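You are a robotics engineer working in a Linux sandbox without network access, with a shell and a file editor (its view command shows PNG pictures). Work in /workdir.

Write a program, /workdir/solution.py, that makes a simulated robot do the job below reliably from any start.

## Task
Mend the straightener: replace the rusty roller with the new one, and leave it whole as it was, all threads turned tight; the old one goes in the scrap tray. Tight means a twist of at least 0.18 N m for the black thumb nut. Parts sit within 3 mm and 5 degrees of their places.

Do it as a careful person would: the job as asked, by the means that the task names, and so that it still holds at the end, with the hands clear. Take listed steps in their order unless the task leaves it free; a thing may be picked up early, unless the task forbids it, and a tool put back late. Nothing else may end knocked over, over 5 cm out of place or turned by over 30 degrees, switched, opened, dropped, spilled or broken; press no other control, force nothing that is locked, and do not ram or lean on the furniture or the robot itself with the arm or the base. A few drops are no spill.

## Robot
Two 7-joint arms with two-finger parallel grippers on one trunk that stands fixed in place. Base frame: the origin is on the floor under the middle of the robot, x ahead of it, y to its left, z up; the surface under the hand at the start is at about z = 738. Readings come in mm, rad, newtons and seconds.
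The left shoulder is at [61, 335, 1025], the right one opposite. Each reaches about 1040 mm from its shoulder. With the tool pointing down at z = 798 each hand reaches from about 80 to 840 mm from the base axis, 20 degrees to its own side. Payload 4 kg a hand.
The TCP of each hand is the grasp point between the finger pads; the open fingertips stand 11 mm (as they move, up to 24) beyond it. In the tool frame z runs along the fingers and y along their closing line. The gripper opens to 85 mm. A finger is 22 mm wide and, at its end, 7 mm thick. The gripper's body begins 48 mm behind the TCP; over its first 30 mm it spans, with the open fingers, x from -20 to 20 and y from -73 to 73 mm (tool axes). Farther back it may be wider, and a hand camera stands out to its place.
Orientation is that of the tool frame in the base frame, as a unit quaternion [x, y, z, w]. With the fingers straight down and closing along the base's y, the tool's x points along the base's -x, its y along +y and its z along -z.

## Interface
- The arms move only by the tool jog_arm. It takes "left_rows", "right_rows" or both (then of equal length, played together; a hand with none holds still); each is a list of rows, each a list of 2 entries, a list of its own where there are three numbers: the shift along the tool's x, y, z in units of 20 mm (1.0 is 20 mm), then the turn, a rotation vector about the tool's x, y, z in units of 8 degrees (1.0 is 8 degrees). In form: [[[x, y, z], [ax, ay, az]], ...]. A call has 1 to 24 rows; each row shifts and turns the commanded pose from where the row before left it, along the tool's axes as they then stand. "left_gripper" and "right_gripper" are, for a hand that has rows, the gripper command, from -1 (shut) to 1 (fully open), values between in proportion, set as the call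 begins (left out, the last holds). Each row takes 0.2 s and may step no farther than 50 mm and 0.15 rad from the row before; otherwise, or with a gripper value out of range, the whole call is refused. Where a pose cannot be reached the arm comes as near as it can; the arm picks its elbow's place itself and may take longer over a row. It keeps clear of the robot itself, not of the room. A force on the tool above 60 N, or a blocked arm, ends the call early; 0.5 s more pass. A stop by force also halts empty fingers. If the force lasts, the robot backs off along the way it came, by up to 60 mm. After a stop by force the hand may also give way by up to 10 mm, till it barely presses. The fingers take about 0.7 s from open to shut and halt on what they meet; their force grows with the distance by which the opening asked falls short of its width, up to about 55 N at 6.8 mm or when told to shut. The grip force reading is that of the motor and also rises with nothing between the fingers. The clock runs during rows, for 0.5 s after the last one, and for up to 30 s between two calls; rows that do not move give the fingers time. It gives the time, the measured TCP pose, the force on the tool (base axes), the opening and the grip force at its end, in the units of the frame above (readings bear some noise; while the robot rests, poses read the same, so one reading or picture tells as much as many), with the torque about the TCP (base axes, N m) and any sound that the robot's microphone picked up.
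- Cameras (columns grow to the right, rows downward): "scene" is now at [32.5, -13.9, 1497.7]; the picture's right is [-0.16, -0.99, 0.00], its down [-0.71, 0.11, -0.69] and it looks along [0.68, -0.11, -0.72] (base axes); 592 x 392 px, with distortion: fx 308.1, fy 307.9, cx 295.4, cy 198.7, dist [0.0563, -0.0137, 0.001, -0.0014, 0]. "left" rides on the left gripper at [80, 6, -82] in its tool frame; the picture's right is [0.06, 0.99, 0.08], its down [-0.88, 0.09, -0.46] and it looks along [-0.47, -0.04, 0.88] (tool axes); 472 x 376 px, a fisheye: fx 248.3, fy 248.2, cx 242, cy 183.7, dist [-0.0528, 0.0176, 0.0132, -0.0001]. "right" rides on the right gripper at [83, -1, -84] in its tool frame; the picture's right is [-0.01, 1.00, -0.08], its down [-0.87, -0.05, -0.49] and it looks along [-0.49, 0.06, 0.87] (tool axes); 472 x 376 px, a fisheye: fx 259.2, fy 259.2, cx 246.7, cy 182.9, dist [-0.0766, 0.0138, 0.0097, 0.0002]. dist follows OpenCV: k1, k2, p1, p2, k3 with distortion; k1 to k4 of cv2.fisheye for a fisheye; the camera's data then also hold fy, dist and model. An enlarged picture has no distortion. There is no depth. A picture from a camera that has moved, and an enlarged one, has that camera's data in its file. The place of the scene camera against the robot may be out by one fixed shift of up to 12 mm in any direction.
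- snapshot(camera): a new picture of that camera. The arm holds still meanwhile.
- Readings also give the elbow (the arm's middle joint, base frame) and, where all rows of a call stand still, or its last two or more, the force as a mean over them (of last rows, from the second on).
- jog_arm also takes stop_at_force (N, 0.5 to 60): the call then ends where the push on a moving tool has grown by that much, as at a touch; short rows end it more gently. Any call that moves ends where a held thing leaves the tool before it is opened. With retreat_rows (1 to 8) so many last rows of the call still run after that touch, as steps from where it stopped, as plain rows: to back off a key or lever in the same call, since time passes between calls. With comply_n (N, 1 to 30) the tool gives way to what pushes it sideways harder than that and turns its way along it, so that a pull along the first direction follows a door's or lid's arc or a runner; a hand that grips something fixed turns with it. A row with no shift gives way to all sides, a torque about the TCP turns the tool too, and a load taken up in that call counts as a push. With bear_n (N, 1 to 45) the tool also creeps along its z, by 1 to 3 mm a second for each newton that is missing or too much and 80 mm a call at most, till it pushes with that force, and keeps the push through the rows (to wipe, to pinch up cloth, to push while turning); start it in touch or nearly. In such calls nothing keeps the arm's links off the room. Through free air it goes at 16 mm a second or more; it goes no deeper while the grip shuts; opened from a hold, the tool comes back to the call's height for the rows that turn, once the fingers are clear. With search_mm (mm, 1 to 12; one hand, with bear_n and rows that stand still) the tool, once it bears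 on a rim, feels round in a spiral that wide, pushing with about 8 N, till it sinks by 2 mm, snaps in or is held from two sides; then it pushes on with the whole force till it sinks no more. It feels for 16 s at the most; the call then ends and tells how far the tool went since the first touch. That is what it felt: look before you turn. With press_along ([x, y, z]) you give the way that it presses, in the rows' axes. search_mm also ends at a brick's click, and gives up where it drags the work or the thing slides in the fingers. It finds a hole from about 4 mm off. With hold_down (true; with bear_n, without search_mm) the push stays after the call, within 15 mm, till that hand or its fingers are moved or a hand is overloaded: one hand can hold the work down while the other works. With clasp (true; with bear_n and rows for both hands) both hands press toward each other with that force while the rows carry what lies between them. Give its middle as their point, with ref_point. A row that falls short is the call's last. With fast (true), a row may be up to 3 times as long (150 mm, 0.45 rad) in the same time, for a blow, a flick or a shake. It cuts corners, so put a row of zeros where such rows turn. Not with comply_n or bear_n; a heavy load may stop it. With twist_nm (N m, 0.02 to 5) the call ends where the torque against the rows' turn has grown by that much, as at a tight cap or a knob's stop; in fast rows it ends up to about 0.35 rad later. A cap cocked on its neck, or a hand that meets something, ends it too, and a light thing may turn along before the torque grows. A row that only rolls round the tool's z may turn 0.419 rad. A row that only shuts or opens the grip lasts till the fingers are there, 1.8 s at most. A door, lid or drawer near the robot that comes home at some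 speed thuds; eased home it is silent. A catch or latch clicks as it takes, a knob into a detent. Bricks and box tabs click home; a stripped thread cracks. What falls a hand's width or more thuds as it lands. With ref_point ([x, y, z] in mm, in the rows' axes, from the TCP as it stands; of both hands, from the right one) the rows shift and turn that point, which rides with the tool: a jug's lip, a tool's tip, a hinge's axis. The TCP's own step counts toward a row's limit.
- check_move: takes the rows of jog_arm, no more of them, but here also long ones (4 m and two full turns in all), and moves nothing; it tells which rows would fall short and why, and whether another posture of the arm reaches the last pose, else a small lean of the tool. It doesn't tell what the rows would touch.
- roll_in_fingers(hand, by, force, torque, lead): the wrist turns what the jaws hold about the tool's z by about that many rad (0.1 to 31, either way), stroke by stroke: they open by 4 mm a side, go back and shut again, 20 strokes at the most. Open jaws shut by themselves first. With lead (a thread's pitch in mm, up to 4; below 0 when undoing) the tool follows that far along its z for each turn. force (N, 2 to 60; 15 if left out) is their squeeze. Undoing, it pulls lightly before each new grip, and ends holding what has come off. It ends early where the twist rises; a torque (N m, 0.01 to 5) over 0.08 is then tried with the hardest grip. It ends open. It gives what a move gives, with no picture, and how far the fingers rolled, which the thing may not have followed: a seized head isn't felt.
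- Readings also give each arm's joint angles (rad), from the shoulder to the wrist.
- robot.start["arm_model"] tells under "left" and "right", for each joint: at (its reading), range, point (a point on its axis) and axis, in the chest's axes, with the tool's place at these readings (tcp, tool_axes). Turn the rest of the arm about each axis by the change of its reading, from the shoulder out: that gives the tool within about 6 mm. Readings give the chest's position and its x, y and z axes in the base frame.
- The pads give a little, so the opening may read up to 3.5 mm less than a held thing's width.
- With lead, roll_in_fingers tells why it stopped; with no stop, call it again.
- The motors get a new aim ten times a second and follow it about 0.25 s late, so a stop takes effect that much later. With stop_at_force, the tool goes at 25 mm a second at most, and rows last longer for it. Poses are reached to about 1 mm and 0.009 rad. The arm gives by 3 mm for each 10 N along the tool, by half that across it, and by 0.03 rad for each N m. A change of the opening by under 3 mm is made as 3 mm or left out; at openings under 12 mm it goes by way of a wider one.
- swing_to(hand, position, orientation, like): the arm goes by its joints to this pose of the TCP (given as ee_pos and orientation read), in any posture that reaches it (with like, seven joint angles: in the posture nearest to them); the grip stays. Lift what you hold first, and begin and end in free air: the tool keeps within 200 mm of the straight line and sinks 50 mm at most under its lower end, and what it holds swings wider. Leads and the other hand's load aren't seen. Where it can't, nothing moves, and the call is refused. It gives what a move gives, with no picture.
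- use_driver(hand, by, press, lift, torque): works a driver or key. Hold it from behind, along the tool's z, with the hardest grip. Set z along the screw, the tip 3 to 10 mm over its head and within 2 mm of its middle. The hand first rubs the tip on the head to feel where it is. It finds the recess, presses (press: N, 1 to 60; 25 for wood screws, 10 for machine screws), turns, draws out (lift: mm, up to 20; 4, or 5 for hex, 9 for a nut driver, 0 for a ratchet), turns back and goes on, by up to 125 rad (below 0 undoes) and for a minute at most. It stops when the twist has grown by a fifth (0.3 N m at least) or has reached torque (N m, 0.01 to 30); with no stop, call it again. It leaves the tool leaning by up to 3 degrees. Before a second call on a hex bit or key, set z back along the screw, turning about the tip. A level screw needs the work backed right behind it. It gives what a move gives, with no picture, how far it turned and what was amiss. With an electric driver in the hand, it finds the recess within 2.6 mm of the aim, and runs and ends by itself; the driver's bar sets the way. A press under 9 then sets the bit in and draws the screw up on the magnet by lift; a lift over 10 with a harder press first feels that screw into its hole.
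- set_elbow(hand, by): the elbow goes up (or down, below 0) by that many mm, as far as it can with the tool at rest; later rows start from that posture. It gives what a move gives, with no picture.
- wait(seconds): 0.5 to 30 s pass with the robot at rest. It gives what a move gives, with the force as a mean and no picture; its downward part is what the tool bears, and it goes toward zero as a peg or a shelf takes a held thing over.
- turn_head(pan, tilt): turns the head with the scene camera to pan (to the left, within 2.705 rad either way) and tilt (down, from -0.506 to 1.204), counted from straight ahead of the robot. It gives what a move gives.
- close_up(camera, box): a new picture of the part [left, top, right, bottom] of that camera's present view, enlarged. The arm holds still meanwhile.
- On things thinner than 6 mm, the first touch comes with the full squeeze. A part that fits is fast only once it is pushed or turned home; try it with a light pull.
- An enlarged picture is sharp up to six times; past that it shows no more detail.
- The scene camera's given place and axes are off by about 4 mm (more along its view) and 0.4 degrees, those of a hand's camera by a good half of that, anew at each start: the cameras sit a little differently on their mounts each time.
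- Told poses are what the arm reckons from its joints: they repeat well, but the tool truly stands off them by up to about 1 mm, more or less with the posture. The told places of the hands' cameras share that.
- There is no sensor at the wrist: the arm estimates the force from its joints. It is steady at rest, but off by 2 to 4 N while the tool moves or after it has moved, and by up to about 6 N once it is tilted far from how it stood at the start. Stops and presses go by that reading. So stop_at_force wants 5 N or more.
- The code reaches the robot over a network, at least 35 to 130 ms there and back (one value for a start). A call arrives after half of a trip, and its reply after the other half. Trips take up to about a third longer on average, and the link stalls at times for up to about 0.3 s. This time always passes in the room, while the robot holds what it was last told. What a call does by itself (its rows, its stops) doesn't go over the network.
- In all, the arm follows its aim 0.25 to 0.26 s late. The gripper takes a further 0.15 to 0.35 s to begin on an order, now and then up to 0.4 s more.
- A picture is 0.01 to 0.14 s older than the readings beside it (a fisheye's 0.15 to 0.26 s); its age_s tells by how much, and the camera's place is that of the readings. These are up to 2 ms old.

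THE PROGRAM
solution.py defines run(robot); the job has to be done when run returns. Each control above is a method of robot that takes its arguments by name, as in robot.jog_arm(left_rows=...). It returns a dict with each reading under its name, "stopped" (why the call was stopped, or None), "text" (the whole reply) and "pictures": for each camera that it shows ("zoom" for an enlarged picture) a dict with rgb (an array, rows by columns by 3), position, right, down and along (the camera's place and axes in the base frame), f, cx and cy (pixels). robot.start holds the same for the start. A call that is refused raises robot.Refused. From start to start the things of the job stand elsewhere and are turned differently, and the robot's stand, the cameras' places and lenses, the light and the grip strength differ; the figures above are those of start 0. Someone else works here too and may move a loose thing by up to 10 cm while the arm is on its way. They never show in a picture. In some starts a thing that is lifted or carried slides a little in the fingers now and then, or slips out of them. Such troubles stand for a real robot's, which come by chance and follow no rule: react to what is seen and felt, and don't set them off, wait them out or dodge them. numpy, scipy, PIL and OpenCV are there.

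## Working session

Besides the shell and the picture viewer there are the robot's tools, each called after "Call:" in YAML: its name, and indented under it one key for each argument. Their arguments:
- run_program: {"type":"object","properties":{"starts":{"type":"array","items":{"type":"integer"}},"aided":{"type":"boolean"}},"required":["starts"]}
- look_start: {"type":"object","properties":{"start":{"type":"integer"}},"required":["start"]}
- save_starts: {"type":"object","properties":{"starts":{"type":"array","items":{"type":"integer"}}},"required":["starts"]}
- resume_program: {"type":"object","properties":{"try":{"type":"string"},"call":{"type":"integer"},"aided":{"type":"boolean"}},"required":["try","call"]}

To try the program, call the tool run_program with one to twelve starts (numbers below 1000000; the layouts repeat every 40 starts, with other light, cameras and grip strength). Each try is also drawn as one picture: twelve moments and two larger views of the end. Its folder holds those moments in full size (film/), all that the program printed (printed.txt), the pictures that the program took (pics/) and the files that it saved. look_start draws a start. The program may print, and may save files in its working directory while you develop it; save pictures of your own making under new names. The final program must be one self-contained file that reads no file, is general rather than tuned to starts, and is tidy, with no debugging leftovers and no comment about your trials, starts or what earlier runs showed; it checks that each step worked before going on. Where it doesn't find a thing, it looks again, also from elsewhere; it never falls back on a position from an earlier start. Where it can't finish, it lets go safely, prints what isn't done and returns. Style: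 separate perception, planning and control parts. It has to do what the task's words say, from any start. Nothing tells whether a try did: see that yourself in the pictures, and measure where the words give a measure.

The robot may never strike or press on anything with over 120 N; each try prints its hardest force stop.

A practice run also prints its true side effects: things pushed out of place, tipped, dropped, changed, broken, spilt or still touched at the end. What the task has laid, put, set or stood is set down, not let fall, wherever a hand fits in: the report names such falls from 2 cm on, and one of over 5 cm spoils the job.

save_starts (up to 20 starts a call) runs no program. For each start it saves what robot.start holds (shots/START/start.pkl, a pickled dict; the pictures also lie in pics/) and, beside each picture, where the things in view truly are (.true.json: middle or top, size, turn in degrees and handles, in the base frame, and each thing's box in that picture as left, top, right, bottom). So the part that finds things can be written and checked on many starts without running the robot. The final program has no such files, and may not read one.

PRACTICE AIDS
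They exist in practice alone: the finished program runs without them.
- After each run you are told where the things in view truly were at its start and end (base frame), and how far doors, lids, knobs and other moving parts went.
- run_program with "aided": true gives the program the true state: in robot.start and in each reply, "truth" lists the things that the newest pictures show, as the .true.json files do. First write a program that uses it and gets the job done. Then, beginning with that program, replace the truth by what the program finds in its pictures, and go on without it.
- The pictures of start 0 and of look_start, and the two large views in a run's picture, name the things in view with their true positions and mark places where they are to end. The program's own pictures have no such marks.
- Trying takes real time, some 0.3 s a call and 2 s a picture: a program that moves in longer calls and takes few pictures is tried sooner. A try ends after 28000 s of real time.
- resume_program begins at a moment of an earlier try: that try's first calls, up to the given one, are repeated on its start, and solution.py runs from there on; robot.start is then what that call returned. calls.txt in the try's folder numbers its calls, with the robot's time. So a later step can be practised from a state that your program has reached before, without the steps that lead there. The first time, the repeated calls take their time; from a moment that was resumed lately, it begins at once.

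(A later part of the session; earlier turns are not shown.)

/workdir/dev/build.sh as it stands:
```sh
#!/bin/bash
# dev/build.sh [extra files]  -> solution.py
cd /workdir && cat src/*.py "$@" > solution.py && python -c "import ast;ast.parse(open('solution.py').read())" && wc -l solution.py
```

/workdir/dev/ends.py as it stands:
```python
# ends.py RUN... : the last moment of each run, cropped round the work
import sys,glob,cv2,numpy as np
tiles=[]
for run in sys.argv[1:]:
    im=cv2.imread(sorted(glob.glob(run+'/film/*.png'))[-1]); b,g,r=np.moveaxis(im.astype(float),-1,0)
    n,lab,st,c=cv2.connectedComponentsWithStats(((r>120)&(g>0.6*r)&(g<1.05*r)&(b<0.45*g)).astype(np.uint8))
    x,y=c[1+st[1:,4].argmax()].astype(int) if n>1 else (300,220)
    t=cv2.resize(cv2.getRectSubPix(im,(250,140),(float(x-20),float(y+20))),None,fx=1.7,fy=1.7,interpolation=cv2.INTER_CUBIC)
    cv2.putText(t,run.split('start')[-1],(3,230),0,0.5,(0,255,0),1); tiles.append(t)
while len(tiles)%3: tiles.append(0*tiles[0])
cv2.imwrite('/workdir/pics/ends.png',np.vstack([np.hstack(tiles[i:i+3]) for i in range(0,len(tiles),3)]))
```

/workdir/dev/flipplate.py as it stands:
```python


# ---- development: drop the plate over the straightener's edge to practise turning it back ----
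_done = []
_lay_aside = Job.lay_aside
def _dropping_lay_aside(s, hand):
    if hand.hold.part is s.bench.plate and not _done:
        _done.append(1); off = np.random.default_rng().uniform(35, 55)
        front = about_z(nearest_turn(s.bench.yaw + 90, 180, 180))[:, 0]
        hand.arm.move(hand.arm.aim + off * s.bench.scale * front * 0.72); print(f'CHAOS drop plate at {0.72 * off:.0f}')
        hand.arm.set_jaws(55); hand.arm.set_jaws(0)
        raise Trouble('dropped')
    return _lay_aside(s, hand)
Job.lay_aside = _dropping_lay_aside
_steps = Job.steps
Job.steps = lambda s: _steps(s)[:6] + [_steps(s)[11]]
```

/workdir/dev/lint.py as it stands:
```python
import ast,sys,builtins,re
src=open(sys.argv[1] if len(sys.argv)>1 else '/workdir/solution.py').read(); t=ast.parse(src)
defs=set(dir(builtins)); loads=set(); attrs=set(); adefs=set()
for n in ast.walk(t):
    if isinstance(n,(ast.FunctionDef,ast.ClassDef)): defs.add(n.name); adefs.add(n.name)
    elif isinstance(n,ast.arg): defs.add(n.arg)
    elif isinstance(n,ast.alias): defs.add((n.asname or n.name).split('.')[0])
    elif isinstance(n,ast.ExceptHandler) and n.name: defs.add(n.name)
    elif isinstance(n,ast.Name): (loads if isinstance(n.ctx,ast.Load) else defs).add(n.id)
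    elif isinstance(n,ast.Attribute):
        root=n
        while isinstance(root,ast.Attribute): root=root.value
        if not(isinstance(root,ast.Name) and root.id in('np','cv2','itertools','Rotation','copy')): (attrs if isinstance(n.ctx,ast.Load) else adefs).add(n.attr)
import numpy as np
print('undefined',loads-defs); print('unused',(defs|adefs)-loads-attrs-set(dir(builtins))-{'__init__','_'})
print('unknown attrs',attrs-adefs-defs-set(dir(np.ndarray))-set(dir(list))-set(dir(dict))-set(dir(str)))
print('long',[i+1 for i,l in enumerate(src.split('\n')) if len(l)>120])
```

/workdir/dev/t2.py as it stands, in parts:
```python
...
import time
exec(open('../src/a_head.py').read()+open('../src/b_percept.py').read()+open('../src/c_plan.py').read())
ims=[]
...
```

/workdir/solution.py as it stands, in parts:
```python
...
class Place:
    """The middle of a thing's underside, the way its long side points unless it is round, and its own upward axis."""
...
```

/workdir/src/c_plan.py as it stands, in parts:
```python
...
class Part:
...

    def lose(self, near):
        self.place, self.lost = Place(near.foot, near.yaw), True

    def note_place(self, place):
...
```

```bash
cd /workdir; python - <<'E'
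def rep(f,a,b):
    p='src/'+f; s=open(p).read(); assert s.count(a)==1,(f,a,s.count(a)); open(p,'w').write(s.replace(a,b))
rep('c_plan.py','''    def lose(self, near):
        self.place, self.lost = Place(near.foot, near.yaw), True
''','''    def lose(self, last_place):
        self.place, self.lost = last_place, True
''')
E
dev/build.sh; cp solution.py /tmp/clean_v7.py; dev/build.sh dev/shim.py dev/flipplate.py
```

```text
1806 solution.py
1897 solution.py
```

Call:
run_program:
  starts: [4,11,12,25,27]
  aided: true

```text
start 4: the program ran to its end; ended at 588 s after 305 calls; force stops 0; side effects: none; picture: runs/034_start4/film.png
truly, at the start (base frame, mm): roller middle [627.0, -54.0, 741.0], turned 51.0 degrees; roller middle [706.0, -66.0, 771.0], turned -99.0 degrees; brass spacer middle [706.0, -66.0, 783.0], turned -99.0 degrees; roller middle [697.0, -118.0, 771.0], turned -99.0 degrees; yellow top plate middle [715.0, -95.0, 794.0], turned -99.0 degrees; black thumb nut middle [728.0, -15.0, 808.0], turned -99.0 degrees; black thumb nut middle [701.0, -175.0, 809.0], turned 118.0 degrees; scrap top [727.0, 162.0, 738.0], turned -90.0 degrees; scrap tray middle [727.0, 162.0, 749.0], turned -90.0 degrees
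truly, at the end (base frame, mm): roller middle [627.0, -54.0, 741.0], turned 51.0 degrees; brass spacer middle [737.0, -45.0, 783.0], turned -99.0 degrees; roller middle [728.0, -97.0, 771.0], turned -99.0 degrees; brass spacer middle [728.0, -97.0, 783.0], turned -99.0 degrees; roller middle [720.0, -149.0, 771.0], turned -99.0 degrees; brass spacer middle [720.0, -149.0, 783.0], turned -99.0 degrees; roller middle [706.0, -66.0, 771.0], turned -99.0 degrees; brass spacer middle [706.0, -66.0, 783.0], turned -99.0 degrees; roller middle [697.0, -118.0, 771.0], turned -99.0 degrees; yellow top plate middle [715.0, -95.0, 794.0], turned -99.0 degrees; black thumb nut middle [504.0, 22.0, 742.0], turned -63.0 degrees; black thumb nut middle [489.0, -140.0, 742.0], turned -22.0 degrees; rusty roller middle [737.0, -45.0, 771.0], turned -99.0 degrees; scrap top [727.0, 162.0, 738.0], turned -90.0 degrees
CHAOS drop plate at 34
While trying to take the top plate off: dropped
The straightener is mended.

start 11: the program ran to its end; ended at 446 s after 252 calls; force stops 0; side effects: none; picture: runs/034_start11/film.png
truly, at the start (base frame, mm): roller middle [541.0, -62.0, 745.0], turned -101.0 degrees; roller middle [593.0, 24.0, 780.0], turned -87.0 degrees; brass spacer middle [593.0, 24.0, 793.0], turned -87.0 degrees; roller middle [596.0, -37.0, 780.0], turned -87.0 degrees; brass spacer middle [596.0, -37.0, 793.0], turned -87.0 degrees; yellow top plate middle [610.0, -6.0, 806.0], turned -87.0 degrees; black thumb nut middle [605.0, 87.0, 823.0], turned -13.0 degrees; black thumb nut middle [616.0, -98.0, 822.0], turned 87.0 degrees; scrap top [546.0, 234.0, 741.0], turned -32.0 degrees; scrap tray middle [546.0, 234.0, 752.0], turned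 -32.0 degrees
truly, at the end (base frame, mm): roller middle [622.0, 55.0, 780.0], turned -87.0 degrees; brass spacer middle [622.0, 55.0, 793.0], turned -87.0 degrees; roller middle [524.0, -64.0, 745.0], turned -101.0 degrees; brass spacer middle [626.0, -5.0, 793.0], turned -87.0 degrees; roller middle [629.0, -65.0, 780.0], turned -87.0 degrees; brass spacer middle [629.0, -65.0, 793.0], turned -87.0 degrees; roller middle [593.0, 24.0, 780.0], turned -87.0 degrees; brass spacer middle [593.0, 24.0, 793.0], turned -87.0 degrees; roller middle [596.0, -37.0, 780.0], turned -87.0 degrees; brass spacer middle [596.0, -37.0, 793.0], turned -87.0 degrees; yellow top plate middle [610.0, -5.0, 806.0], turned 93.0 degrees; black thumb nut middle [390.0, 75.0, 747.0], turned -7.0 degrees; black thumb nut middle [409.0, -106.0, 747.0], turned -35.0 degrees; rusty roller middle [626.0, -5.0, 780.0], turned -87.0 degrees; scrap top [546.0, 234.0, 741.0], turned -32.0 degrees; scrap tray middle [546.0, 234.0, 752.0], turned -32.0 degrees
While trying to take the second thumb nut off: stopped in row 5 (right hand): the held thing left the tool; the commanded pose is now the measured one
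CHAOS drop plate at 34
While trying to take the top plate off: dropped
Not done: turn the top plate back on its first face

start 12: the program ran to its end; ended at 529 s after 278 calls; force stops 0; side effects: none; picture: runs/034_start12/film.png
truly, at the start (base frame, mm): roller middle [688.0, -130.0, 777.0], turned -76.0 degrees; roller middle [580.0, -188.0, 745.0], turned -168.0 degrees; yellow top plate middle [708.0, -153.0, 801.0], turned -76.0 degrees; black thumb nut middle [688.0, -71.0, 815.0], turned -76.0 degrees; black thumb nut middle [728.0, -234.0, 816.0], turned 145.0 degrees; rusty roller middle [701.0, -183.0, 777.0], turned -76.0 degrees; scrap top [629.0, 59.0, 742.0], turned -52.0 degrees; scrap tray middle [629.0, 59.0, 752.0], turned -52.0 degrees
truly, at the end (base frame, mm): roller middle [709.0, -97.0, 777.0], turned -76.0 degrees; brass spacer middle [709.0, -97.0, 789.0], turned -76.0 degrees; roller middle [722.0, -150.0, 777.0], turned -76.0 degrees; brass spacer middle [722.0, -150.0, 789.0], turned -76.0 degrees; roller middle [734.0, -203.0, 777.0], turned -76.0 degrees; brass spacer middle [734.0, -203.0, 789.0], turned -76.0 degrees; roller middle [687.0, -130.0, 777.0], turned -76.0 degrees; roller middle [580.0, -188.0, 745.0], turned -168.0 degrees; brass spacer middle [700.0, -183.0, 789.0], turned -76.0 degrees; yellow top plate middle [708.0, -154.0, 801.0], turned -76.0 degrees; black thumb nut middle [480.0, -123.0, 747.0], turned 80.0 degrees; black thumb nut middle [519.0, -285.0, 747.0], turned -8.0 degrees; rusty roller middle [700.0, -183.0, 777.0], turned -76.0 degrees; scrap top [629.0, 59.0, 742.0], turned -52.0 degrees
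CHAOS drop plate at 26
While trying to take the top plate off: dropped
While trying to take the top plate off: stopped in row 4 (right hand): the held thing left the tool; the commanded pose is now the measured one
The straightener is mended.

start 25: the program ran to its end; ended at 411 s after 218 calls; force stops 0; side effects: none; picture: runs/034_start25/film.png
truly, at the start (base frame, mm): roller middle [500.0, -175.0, 740.0], turned 90.0 degrees; roller middle [618.0, -64.0, 774.0], turned -100.0 degrees; roller middle [608.0, -122.0, 774.0], turned -100.0 degrees; yellow top plate middle [628.0, -96.0, 799.0], turned -100.0 degrees; black thumb nut middle [644.0, -7.0, 815.0], turned -100.0 degrees; black thumb nut middle [613.0, -185.0, 816.0], turned -73.0 degrees; scrap top [610.0, 170.0, 736.0], turned -64.0 degrees; leaflet middle [788.0, -221.0, 863.0], turned -98.0 degrees; scrap tray middle [610.0, 170.0, 746.0], turned -64.0 degrees
truly, at the end (base frame, mm): roller middle [441.0, -178.0, 740.0], turned 163.0 degrees; brass spacer middle [653.0, -40.0, 787.0], turned -100.0 degrees; roller middle [643.0, -98.0, 774.0], turned -100.0 degrees; brass spacer middle [643.0, -98.0, 787.0], turned -100.0 degrees; roller middle [633.0, -156.0, 774.0], turned -100.0 degrees; brass spacer middle [633.0, -156.0, 787.0], turned -100.0 degrees; roller middle [618.0, -64.0, 774.0], turned -100.0 degrees; brass spacer middle [618.0, -64.0, 787.0], turned -100.0 degrees; roller middle [608.0, -122.0, 774.0], turned -100.0 degrees; brass spacer middle [608.0, -122.0, 787.0], turned -100.0 degrees; yellow top plate middle [629.0, -96.0, 799.0], turned 80.0 degrees; black thumb nut middle [432.0, 30.0, 742.0], turned -153.0 degrees; black thumb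 nut middle [402.0, -148.0, 742.0], turned 152.0 degrees; rusty roller middle [653.0, -40.0, 774.0], turned -100.0 degrees; scrap top [610.0, 170.0, 736.0], turned -64.0 degrees
CHAOS drop plate at 39
While trying to take the top plate off: dropped
Not done: turn the top plate back on its first face

start 27: the program ran to its end; ended at 541 s after 283 calls; force stops 0; side effects: none; picture: runs/034_start27/film.png
truly, at the start (base frame, mm): roller middle [572.0, -222.0, 750.0], turned 15.0 degrees; brass spacer middle [607.0, -10.0, 798.0], turned -86.0 degrees; roller middle [611.0, -70.0, 784.0], turned -86.0 degrees; brass spacer middle [611.0, -70.0, 798.0], turned -86.0 degrees; yellow top plate middle [624.0, -39.0, 811.0], turned -86.0 degrees; black thumb nut middle [619.0, 53.0, 826.0], turned -4.0 degrees; black thumb nut middle [630.0, -131.0, 826.0], turned -86.0 degrees; rusty roller middle [607.0, -10.0, 784.0], turned -86.0 degrees; scrap top [571.0, 245.0, 746.0], turned -115.0 degrees; scrap tray middle [571.0, 245.0, 756.0], turned -115.0 degrees
truly, at the end (base frame, mm): roller middle [636.0, 22.0, 784.0], turned -86.0 degrees; brass spacer middle [636.0, 22.0, 798.0], turned -86.0 degrees; roller middle [640.0, -38.0, 784.0], turned -86.0 degrees; brass spacer middle [640.0, -38.0, 798.0], turned -86.0 degrees; roller middle [644.0, -98.0, 784.0], turned -86.0 degrees; brass spacer middle [644.0, -98.0, 798.0], turned -86.0 degrees; roller middle [572.0, -222.0, 750.0], turned 15.0 degrees; brass spacer middle [607.0, -10.0, 798.0], turned -86.0 degrees; roller middle [611.0, -70.0, 784.0], turned -86.0 degrees; brass spacer middle [611.0, -70.0, 798.0], turned -86.0 degrees; yellow top plate middle [625.0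, -39.0, 811.0], turned -86.0 degrees; black thumb nut middle [404.0, 39.0, 752.0], turned 80.0 degrees; black thumb nut middle [416.0, -145.0, 752.0], turned -147.0 degrees; rusty roller middle [607.0, -10.0, 784.0], turned -86.0 degrees; scrap top [571.0, 245.0, 746.0], turned -115.0 degrees; scrap tray middle [571.0, 245.0, 756.0], turned -115.0 degrees
CHAOS drop plate at 36
While trying to take the top plate off: dropped
While trying to take the top plate off: stopped in row 23 (right hand): the held thing left the tool; the commanded pose is now the measured one
The straightener is mended.
```

```bash
cd /workdir; dev/build.sh && python dev/lint.py; rm -rf src_v7; cp -r src src_v7; cp solution.py dev/solution_run035.py; grep -nE "CHAOS|development|open\(|truth|log\.txt" solution.py
```

```text
1806 solution.py
undefined set()
unused {'run'}
unknown attrs {'snapshot', 'apply', 'fun', 'as_matrix', 'close_up', 'Refused', 'turn_head', 'as_rotvec', 'jog_arm', 'swing_to', 'wait'}
long []
```

Call:
run_program:
  starts: [1024,1025,1026,1027,1028,1029,1030,1031,1032,1033,1034,1035]

```text
start 1024: the program ran to its end; ended at 1019 s after 504 calls; force stops 0; side effects: none; picture: runs/035_start1024/film.png
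truly, at the start (base frame, mm): roller middle [536.0, -183.0, 747.0], turned -128.0 degrees; roller middle [621.0, -50.0, 778.0], turned -92.0 degrees; roller middle [619.0, -104.0, 778.0], turned -92.0 degrees; yellow top plate middle [634.0, -78.0, 802.0], turned -92.0 degrees; black thumb nut middle [636.0, 6.0, 816.0], turned -92.0 degrees; black thumb nut middle [631.0, -161.0, 816.0], turned -92.0 degrees; scrap top [544.0, 118.0, 744.0], turned -66.0 degrees; scrap tray middle [544.0, 118.0, 755.0], turned -66.0 degrees; leaflet middle [812.0, -181.0, 883.0], turned -93.0 degrees
truly, at the end (base frame, mm): roller middle [648.0, -78.0, 778.0], turned -147.0 degrees; roller middle [646.0, -132.0, 778.0], turned -92.0 degrees; roller middle [621.0, -50.0, 778.0], turned -92.0 degrees; brass spacer middle [621.0, -50.0, 790.0], turned -92.0 degrees; roller middle [619.0, -104.0, 778.0], turned -92.0 degrees; brass spacer middle [619.0, -104.0, 790.0], turned -92.0 degrees; yellow top plate middle [634.0, -78.0, 802.0], turned -92.0 degrees; black thumb nut middle [636.0, 6.0, 816.0], turned 0.0 degrees; black thumb nut middle [631.0, -161.0, 816.0], turned -19.0 degrees; rusty roller middle [545.0, 119.0, 751.0], turned -47.0 degrees; scrap top [544.0, 118.0, 744.0], turned -66.0 degrees
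The first thumb nut is down and tight with 0.40 N m.
The second thumb nut is down and tight with 0.40 N m.
The straightener is mended.

start 1025: the program ran to its end; ended at 829 s after 425 calls; force stops 0; side effects: none; picture: runs/035_start1025/film.png
truly, at the start (base frame, mm): roller middle [500.0, -175.0, 740.0], turned 90.0 degrees; roller middle [618.0, -64.0, 774.0], turned -100.0 degrees; brass spacer middle [618.0, -64.0, 787.0], turned -100.0 degrees; roller middle [608.0, -122.0, 774.0], turned -100.0 degrees; brass spacer middle [608.0, -122.0, 787.0], turned -100.0 degrees; yellow top plate middle [628.0, -96.0, 799.0], turned -100.0 degrees; black thumb nut middle [644.0, -7.0, 815.0], turned -100.0 degrees; black thumb nut middle [613.0, -185.0, 816.0], turned -73.0 degrees; scrap top [610.0, 170.0, 736.0], turned -64.0 degrees; scrap tray middle [610.0, 170.0, 746.0], turned -64.0 degrees; leaflet middle [788.0, -221.0, 863.0], turned -98.0 degrees
truly, at the end (base frame, mm): roller middle [654.0, -40.0, 774.0], turned 137.0 degrees; roller middle [633.0, -156.0, 774.0], turned -100.0 degrees; brass spacer middle [633.0, -156.0, 787.0], turned -100.0 degrees; roller middle [618.0, -64.0, 774.0], turned -100.0 degrees; brass spacer middle [618.0, -64.0, 787.0], turned -100.0 degrees; roller middle [608.0, -122.0, 774.0], turned -100.0 degrees; brass spacer middle [608.0, -122.0, 787.0], turned -100.0 degrees; yellow top plate middle [628.0, -95.0, 799.0], turned -100.0 degrees; black thumb nut middle [644.0, -7.0, 815.0], turned 75.0 degrees; black thumb nut middle [613.0, -185.0, 815.0], turned 12.0 degrees; rusty roller middle [610.0, 170.0, 744.0], turned -124.0 degrees; scrap top [610.0, 170.0, 736.0], turned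 -64.0 degrees
The first thumb nut is down and tight with 0.41 N m.
The second thumb nut is down and tight with 0.38 N m.
The straightener is mended.

start 1026: the program ran to its end; ended at 937 s after 478 calls; force stops 0; side effects: none; picture: runs/035_start1026/film.png
truly, at the start (base frame, mm): roller middle [682.0, -116.0, 772.0], turned -81.0 degrees; roller middle [640.0, -447.0, 741.0], turned 65.0 degrees; yellow top plate middle [701.0, -140.0, 796.0], turned -81.0 degrees; black thumb nut middle [687.0, -58.0, 810.0], turned -81.0 degrees; black thumb nut middle [714.0, -223.0, 810.0], turned 47.0 degrees; rusty roller middle [691.0, -169.0, 772.0], turned -81.0 degrees; scrap top [644.0, 132.0, 738.0], turned -121.0 degrees; scrap tray middle [644.0, 132.0, 748.0], turned -121.0 degrees; leaflet middle [867.0, -230.0, 858.0], turned -77.0 degrees
truly, at the end (base frame, mm): roller middle [682.0, -116.0, 772.0], turned -81.0 degrees; brass spacer middle [682.0, -116.0, 784.0], turned -81.0 degrees; roller middle [691.0, -169.0, 772.0], turned 86.0 degrees; yellow top plate middle [701.0, -140.0, 796.0], turned -81.0 degrees; black thumb nut middle [687.0, -58.0, 810.0], turned 80.0 degrees; black thumb nut middle [714.0, -223.0, 810.0], turned -17.0 degrees; rusty roller middle [644.0, 132.0, 745.0], turned -63.0 degrees; scrap top [644.0, 132.0, 738.0], turned -121.0 degrees
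While trying to take its spacer off: stopped in row 6 (right hand): the held thing left the tool; the commanded pose is now the measured one
While trying to put the rusty roller in the scrap tray: stopped in row 8 (right hand): the held thing left the tool; the commanded pose is now the measured one
The first thumb nut is down and tight with 0.38 N m.
The second thumb nut is down and tight with 0.43 N m.
The straightener is mended.

start 1027: the program ran to its end; ended at 874 s after 439 calls; force stops 0; side effects: none; picture: runs/035_start1027/film.png
truly, at the start (base frame, mm): roller middle [572.0, -222.0, 750.0], turned 15.0 degrees; brass spacer middle [607.0, -10.0, 798.0], turned -86.0 degrees; roller middle [611.0, -70.0, 784.0], turned -86.0 degrees; yellow top plate middle [624.0, -39.0, 811.0], turned -86.0 degrees; black thumb nut middle [619.0, 53.0, 826.0], turned -4.0 degrees; black thumb nut middle [630.0, -131.0, 826.0], turned -86.0 degrees; rusty roller middle [607.0, -10.0, 784.0], turned -86.0 degrees; scrap top [571.0, 245.0, 746.0], turned -115.0 degrees; scrap tray middle [571.0, 245.0, 756.0], turned -115.0 degrees
truly, at the end (base frame, mm): roller middle [644.0, -98.0, 784.0], turned -86.0 degrees; roller middle [607.0, -10.0, 784.0], turned 9.0 degrees; brass spacer middle [607.0, -9.0, 798.0], turned -87.0 degrees; roller middle [611.0, -70.0, 784.0], turned -86.0 degrees; brass spacer middle [611.0, -70.0, 798.0], turned -86.0 degrees; yellow top plate middle [625.0, -38.0, 810.0], turned -86.0 degrees; black thumb nut middle [619.0, 53.0, 826.0], turned -89.0 degrees; black thumb nut middle [630.0, -131.0, 826.0], turned 51.0 degrees; rusty roller middle [571.0, 248.0, 754.0], turned -2.0 degrees; scrap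 top [571.0, 245.0, 746.0], turned -115.0 degrees; scrap tray middle [571.0, 245.0, 756.0], turned -115.0 degrees
The first thumb nut is down and tight with 0.48 N m.
The second thumb nut is down and tight with 0.38 N m.
The straightener is mended.

start 1028: the program ran to its end; ended at 848 s after 439 calls; force stops 0; side effects: none; picture: runs/035_start1028/film.png
truly, at the start (base frame, mm): roller middle [581.0, -354.0, 754.0], turned -178.0 degrees; roller middle [597.0, -240.0, 785.0], turned -94.0 degrees; yellow top plate middle [612.0, -214.0, 808.0], turned -94.0 degrees; black thumb nut middle [618.0, -133.0, 824.0], turned -94.0 degrees; black thumb nut middle [607.0, -296.0, 822.0], turned -94.0 degrees; rusty roller middle [600.0, -187.0, 785.0], turned -94.0 degrees; scrap top [654.0, 61.0, 751.0], turned -104.0 degrees; scrap tray middle [654.0, 61.0, 762.0], turned -104.0 degrees
truly, at the end (base frame, mm): roller middle [622.0, -268.0, 785.0], turned -94.0 degrees; roller middle [601.0, -187.0, 785.0], turned 120.0 degrees; brass spacer middle [601.0, -187.0, 797.0], turned -94.0 degrees; roller middle [597.0, -240.0, 785.0], turned -94.0 degrees; brass spacer middle [597.0, -240.0, 797.0], turned -94.0 degrees; yellow top plate middle [612.0, -214.0, 808.0], turned -94.0 degrees; black thumb nut middle [618.0, -133.0, 822.0], turned 47.0 degrees; black thumb nut middle [607.0, -296.0, 822.0], turned -19.0 degrees; rusty roller middle [654.0, 62.0, 758.0], turned -55.0 degrees; scrap top [654.0, 61.0, 751.0], turned -104.0 degrees
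The first thumb nut is down and tight with 0.41 N m.
The second thumb nut is down and tight with 0.37 N m.
The straightener is mended.

start 1029: the program ran to its end; ended at 965 s after 497 calls; force stops 0; side effects: none; picture: runs/035_start1029/film.png
truly, at the start (base frame, mm): roller middle [682.0, -117.0, 780.0], turned -77.0 degrees; roller middle [694.0, -169.0, 780.0], turned -77.0 degrees; yellow top plate middle [701.0, -140.0, 804.0], turned -77.0 degrees; black thumb nut middle [682.0, -60.0, 820.0], turned -137.0 degrees; black thumb nut middle [721.0, -220.0, 818.0], turned 129.0 degrees; scrap top [583.0, 99.0, 747.0], turned -91.0 degrees; scrap tray middle [583.0, 99.0, 757.0], turned -91.0 degrees
truly, at the end (base frame, mm): roller middle [702.0, -85.0, 780.0], turned 14.0 degrees; roller middle [682.0, -117.0, 780.0], turned -77.0 degrees; brass spacer middle [682.0, -117.0, 793.0], turned -77.0 degrees; roller middle [694.0, -169.0, 780.0], turned -77.0 degrees; yellow top plate middle [701.0, -140.0, 804.0], turned -77.0 degrees; black thumb nut middle [682.0, -60.0, 818.0], turned -110.0 degrees; black thumb nut middle [721.0, -220.0, 818.0], turned 87.0 degrees; rusty roller middle [582.0, 99.0, 754.0], turned -128.0 degrees; scrap top [583.0, 99.0, 747.0], turned -91.0 degrees
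The first thumb nut is down and tight with 0.38 N m.
While trying to screw the second thumb nut tight: the second thumb nut is not in the fingers
The second thumb nut is down and tight with 0.40 N m.
The straightener is mended.

start 1030: the program ran to its end; ended at 766 s after 408 calls; force stops 0; side effects: none; picture: runs/035_start1030/film.png
truly, at the start (base frame, mm): roller middle [604.0, -335.0, 752.0], turned 86.0 degrees; roller middle [589.0, -58.0, 785.0], turned -91.0 degrees; roller middle [588.0, -115.0, 785.0], turned -91.0 degrees; brass spacer middle [588.0, -115.0, 798.0], turned -91.0 degrees; yellow top plate middle [603.0, -87.0, 810.0], turned -91.0 degrees; black thumb nut middle [605.0, 2.0, 825.0], turned 22.0 degrees; black thumb nut middle [601.0, -175.0, 826.0], turned -21.0 degrees; scrap top [703.0, 214.0, 748.0], turned -87.0 degrees; leaflet middle [787.0, -223.0, 879.0], turned -81.0 degrees; scrap tray middle [703.0, 214.0, 758.0], turned -87.0 degrees
truly, at the end (base frame, mm): roller middle [617.0, -145.0, 785.0], turned -175.0 degrees; roller middle [589.0, -58.0, 785.0], turned -91.0 degrees; brass spacer middle [589.0, -58.0, 798.0], turned -91.0 degrees; roller middle [588.0, -115.0, 785.0], turned -91.0 degrees; brass spacer middle [588.0, -115.0, 798.0], turned -91.0 degrees; yellow top plate middle [604.0, -86.0, 810.0], turned -91.0 degrees; black thumb nut middle [605.0, 2.0, 825.0], turned -3.0 degrees; black thumb nut middle [601.0, -175.0, 825.0], turned 67.0 degrees; rusty roller middle [704.0, 215.0, 756.0], turned -102.0 degrees; scrap top [703.0, 214.0, 748.0], turned -87.0 degrees
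The first thumb nut is down and tight with 0.42 N m.
The second thumb nut is down and tight with 0.40 N m.
The straightener is mended.

start 1031: the program ran to its end; ended at 834 s after 450 calls; force stops 0; side effects: none; picture: runs/035_start1031/film.png
truly, at the start (base frame, mm): roller middle [590.0, -248.0, 756.0], turned -69.0 degrees; roller middle [617.0, -52.0, 788.0], turned -89.0 degrees; roller middle [618.0, -109.0, 788.0], turned -89.0 degrees; yellow top plate middle [632.0, -81.0, 813.0], turned -89.0 degrees; black thumb nut middle [631.0, 7.0, 828.0], turned -89.0 degrees; black thumb nut middle [634.0, -168.0, 829.0], turned 47.0 degrees; scrap top [549.0, 134.0, 752.0], turned -72.0 degrees; scrap tray middle [549.0, 134.0, 762.0], turned -72.0 degrees
truly, at the end (base frame, mm): roller middle [648.0, -137.0, 788.0], turned 26.0 degrees; roller middle [617.0, -52.0, 788.0], turned -89.0 degrees; brass spacer middle [617.0, -52.0, 801.0], turned -89.0 degrees; roller middle [618.0, -109.0, 788.0], turned -89.0 degrees; brass spacer middle [618.0, -109.0, 801.0], turned -89.0 degrees; yellow top plate middle [633.0, -81.0, 813.0], turned -89.0 degrees; black thumb nut middle [631.0, 7.0, 827.0], turned 70.0 degrees; black thumb nut middle [634.0, -168.0, 827.0], turned -102.0 degrees; rusty roller middle [551.0, 135.0, 759.0], turned -149.0 degrees; scrap top [549.0, 134.0, 752.0], turned -72.0 degrees
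While trying to take the top plate off: stopped in row 4 (right hand): the held thing left the tool; the commanded pose is now the measured one
The first thumb nut is down and tight with 0.41 N m.
The second thumb nut is down and tight with 0.38 N m.
The straightener is mended.

start 1032: the program ran to its end; ended at 928 s after 493 calls; force stops 0; side effects: none; picture: runs/035_start1032/film.png
truly, at the start (base frame, mm): roller middle [598.0, -26.0, 783.0], turned -95.0 degrees; roller middle [603.0, -274.0, 754.0], turned -74.0 degrees; yellow top plate middle [609.0, -53.0, 806.0], turned -95.0 degrees; black thumb nut middle [616.0, 26.0, 821.0], turned 75.0 degrees; black thumb nut middle [602.0, -133.0, 820.0], turned 69.0 degrees; rusty roller middle [593.0, -78.0, 783.0], turned -95.0 degrees; scrap top [723.0, 162.0, 751.0], turned -49.0 degrees; leaflet middle [854.0, -186.0, 869.0], turned -111.0 degrees
truly, at the end (base frame, mm): roller middle [618.0, -107.0, 783.0], turned -95.0 degrees; roller middle [598.0, -26.0, 783.0], turned -95.0 degrees; brass spacer middle [598.0, -26.0, 795.0], turned -95.0 degrees; roller middle [593.0, -78.0, 783.0], turned -84.0 degrees; brass spacer middle [593.0, -78.0, 795.0], turned -95.0 degrees; yellow top plate middle [609.0, -53.0, 806.0], turned -95.0 degrees; black thumb nut middle [616.0, 26.0, 820.0], turned -80.0 degrees; black thumb nut middle [602.0, -133.0, 820.0], turned -6.0 degrees; rusty roller middle [725.0, 164.0, 758.0], turned -2.0 degrees; scrap top [723.0, 162.0, 751.0], turned -49.0 degrees
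The first thumb nut is down and tight with 0.45 N m.
The second thumb nut is down and tight with 0.38 N m.
The straightener is mended.

start 1033: the program ran to its end; ended at 957 s after 494 calls; force stops 0; side effects: none; picture: runs/035_start1033/film.png
truly, at the start (base frame, mm): roller middle [597.0, -119.0, 741.0], turned -123.0 degrees; roller middle [675.0, -210.0, 775.0], turned -79.0 degrees; yellow top plate middle [685.0, -178.0, 801.0], turned -79.0 degrees; black thumb nut middle [668.0, -89.0, 817.0], turned -84.0 degrees; black thumb nut middle [701.0, -267.0, 816.0], turned -79.0 degrees; rusty roller middle [664.0, -152.0, 775.0], turned -79.0 degrees; scrap top [773.0, 113.0, 737.0], turned -97.0 degrees; scrap tray middle [773.0, 113.0, 748.0], turned -97.0 degrees
truly, at the end (base frame, mm): roller middle [664.0, -151.0, 775.0], turned -133.0 degrees; roller middle [675.0, -210.0, 775.0], turned -79.0 degrees; yellow top plate middle [685.0, -178.0, 801.0], turned -79.0 degrees; black thumb nut middle [668.0, -89.0, 816.0], turned 92.0 degrees; black thumb nut middle [701.0, -267.0, 816.0], turned -52.0 degrees; rusty roller middle [773.0, 114.0, 745.0], turned -30.0 degrees; scrap top [773.0, 113.0, 737.0], turned -97.0 degrees
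The first thumb nut is down and tight with 0.39 N m.
The second thumb nut is down and tight with 0.41 N m.
The straightener is mended.

start 1034: the program ran to its end; ended at 952 s after 518 calls; force stops 0; side effects: none; picture: runs/035_start1034/film.png
truly, at the start (base frame, mm): roller middle [628.0, -165.0, 743.0], turned 7.0 degrees; roller middle [664.0, -5.0, 775.0], turned -86.0 degrees; roller middle [668.0, -60.0, 775.0], turned -86.0 degrees; yellow top plate middle [680.0, -32.0, 800.0], turned -86.0 degrees; black thumb nut middle [675.0, 54.0, 815.0], turned -128.0 degrees; black thumb nut middle [686.0, -117.0, 815.0], turned -74.0 degrees; scrap top [580.0, 188.0, 740.0], turned -99.0 degrees; scrap tray middle [580.0, 188.0, 750.0], turned -99.0 degrees
truly, at the end (base frame, mm): roller middle [695.0, -31.0, 775.0], turned -6.0 degrees; roller middle [698.0, -86.0, 775.0], turned -86.0 degrees; roller middle [664.0, -5.0, 775.0], turned -86.0 degrees; roller middle [668.0, -60.0, 775.0], turned -86.0 degrees; brass spacer middle [668.0, -60.0, 788.0], turned -86.0 degrees; yellow top plate middle [681.0, -31.0, 799.0], turned -86.0 degrees; black thumb nut middle [675.0, 54.0, 814.0], turned -109.0 degrees; black thumb nut middle [686.0, -117.0, 814.0], turned -102.0 degrees; rusty roller middle [581.0, 187.0, 747.0], turned -47.0 degrees; scrap top [580.0, 188.0, 740.0], turned -99.0 degrees
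While trying to take the top plate off: stopped in row 5 (right hand): the held thing left the tool; the commanded pose is now the measured one
While trying to screw the first thumb nut tight: the first thumb nut slid in the fingers
The first thumb nut is down and tight with 0.41 N m.
The second thumb nut is down and tight with 0.42 N m.
The straightener is mended.

start 1035: the program ran to its end; ended at 977 s after 514 calls; force stops 0; side effects: none; picture: runs/035_start1035/film.png
truly, at the start (base frame, mm): roller middle [678.0, -125.0, 745.0], turned 6.0 degrees; brass spacer middle [606.0, -65.0, 790.0], turned -93.0 degrees; roller middle [603.0, -120.0, 777.0], turned -93.0 degrees; brass spacer middle [603.0, -120.0, 790.0], turned -93.0 degrees; yellow top plate middle [619.0, -93.0, 801.0], turned -93.0 degrees; black thumb nut middle [623.0, -8.0, 816.0], turned -93.0 degrees; black thumb nut middle [614.0, -178.0, 817.0], turned -63.0 degrees; rusty roller middle [606.0, -65.0, 777.0], turned -93.0 degrees; scrap top [650.0, 75.0, 742.0], turned 175.0 degrees; scrap tray middle [650.0, 75.0, 753.0], turned 175.0 degrees
truly, at the end (base frame, mm): roller middle [633.0, -94.0, 777.0], turned -93.0 degrees; roller middle [630.0, -149.0, 777.0], turned -93.0 degrees; roller middle [606.0, -65.0, 777.0], turned 5.0 degrees; brass spacer middle [606.0, -64.0, 790.0], turned -88.0 degrees; roller middle [603.0, -120.0, 777.0], turned -93.0 degrees; brass spacer middle [603.0, -120.0, 790.0], turned -93.0 degrees; yellow top plate middle [619.0, -92.0, 801.0], turned -93.0 degrees; black thumb nut middle [623.0, -8.0, 816.0], turned -104.0 degrees; black thumb nut middle [614.0, -178.0, 816.0], turned -77.0 degrees; rusty roller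 middle [649.0, 75.0, 749.0], turned -54.0 degrees; scrap top [650.0, 75.0, 742.0], turned 175.0 degrees
While trying to screw the first thumb nut tight: stopped in row 6 (right hand): the held thing left the tool; the commanded pose is now the measured one
The first thumb nut is down and tight with 0.47 N m.
The second thumb nut is down and tight with 0.44 N m.
The straightener is mended.
```

```bash
cd /workdir; python dev/ends.py runs/035_*
```

```text
(no output)
```

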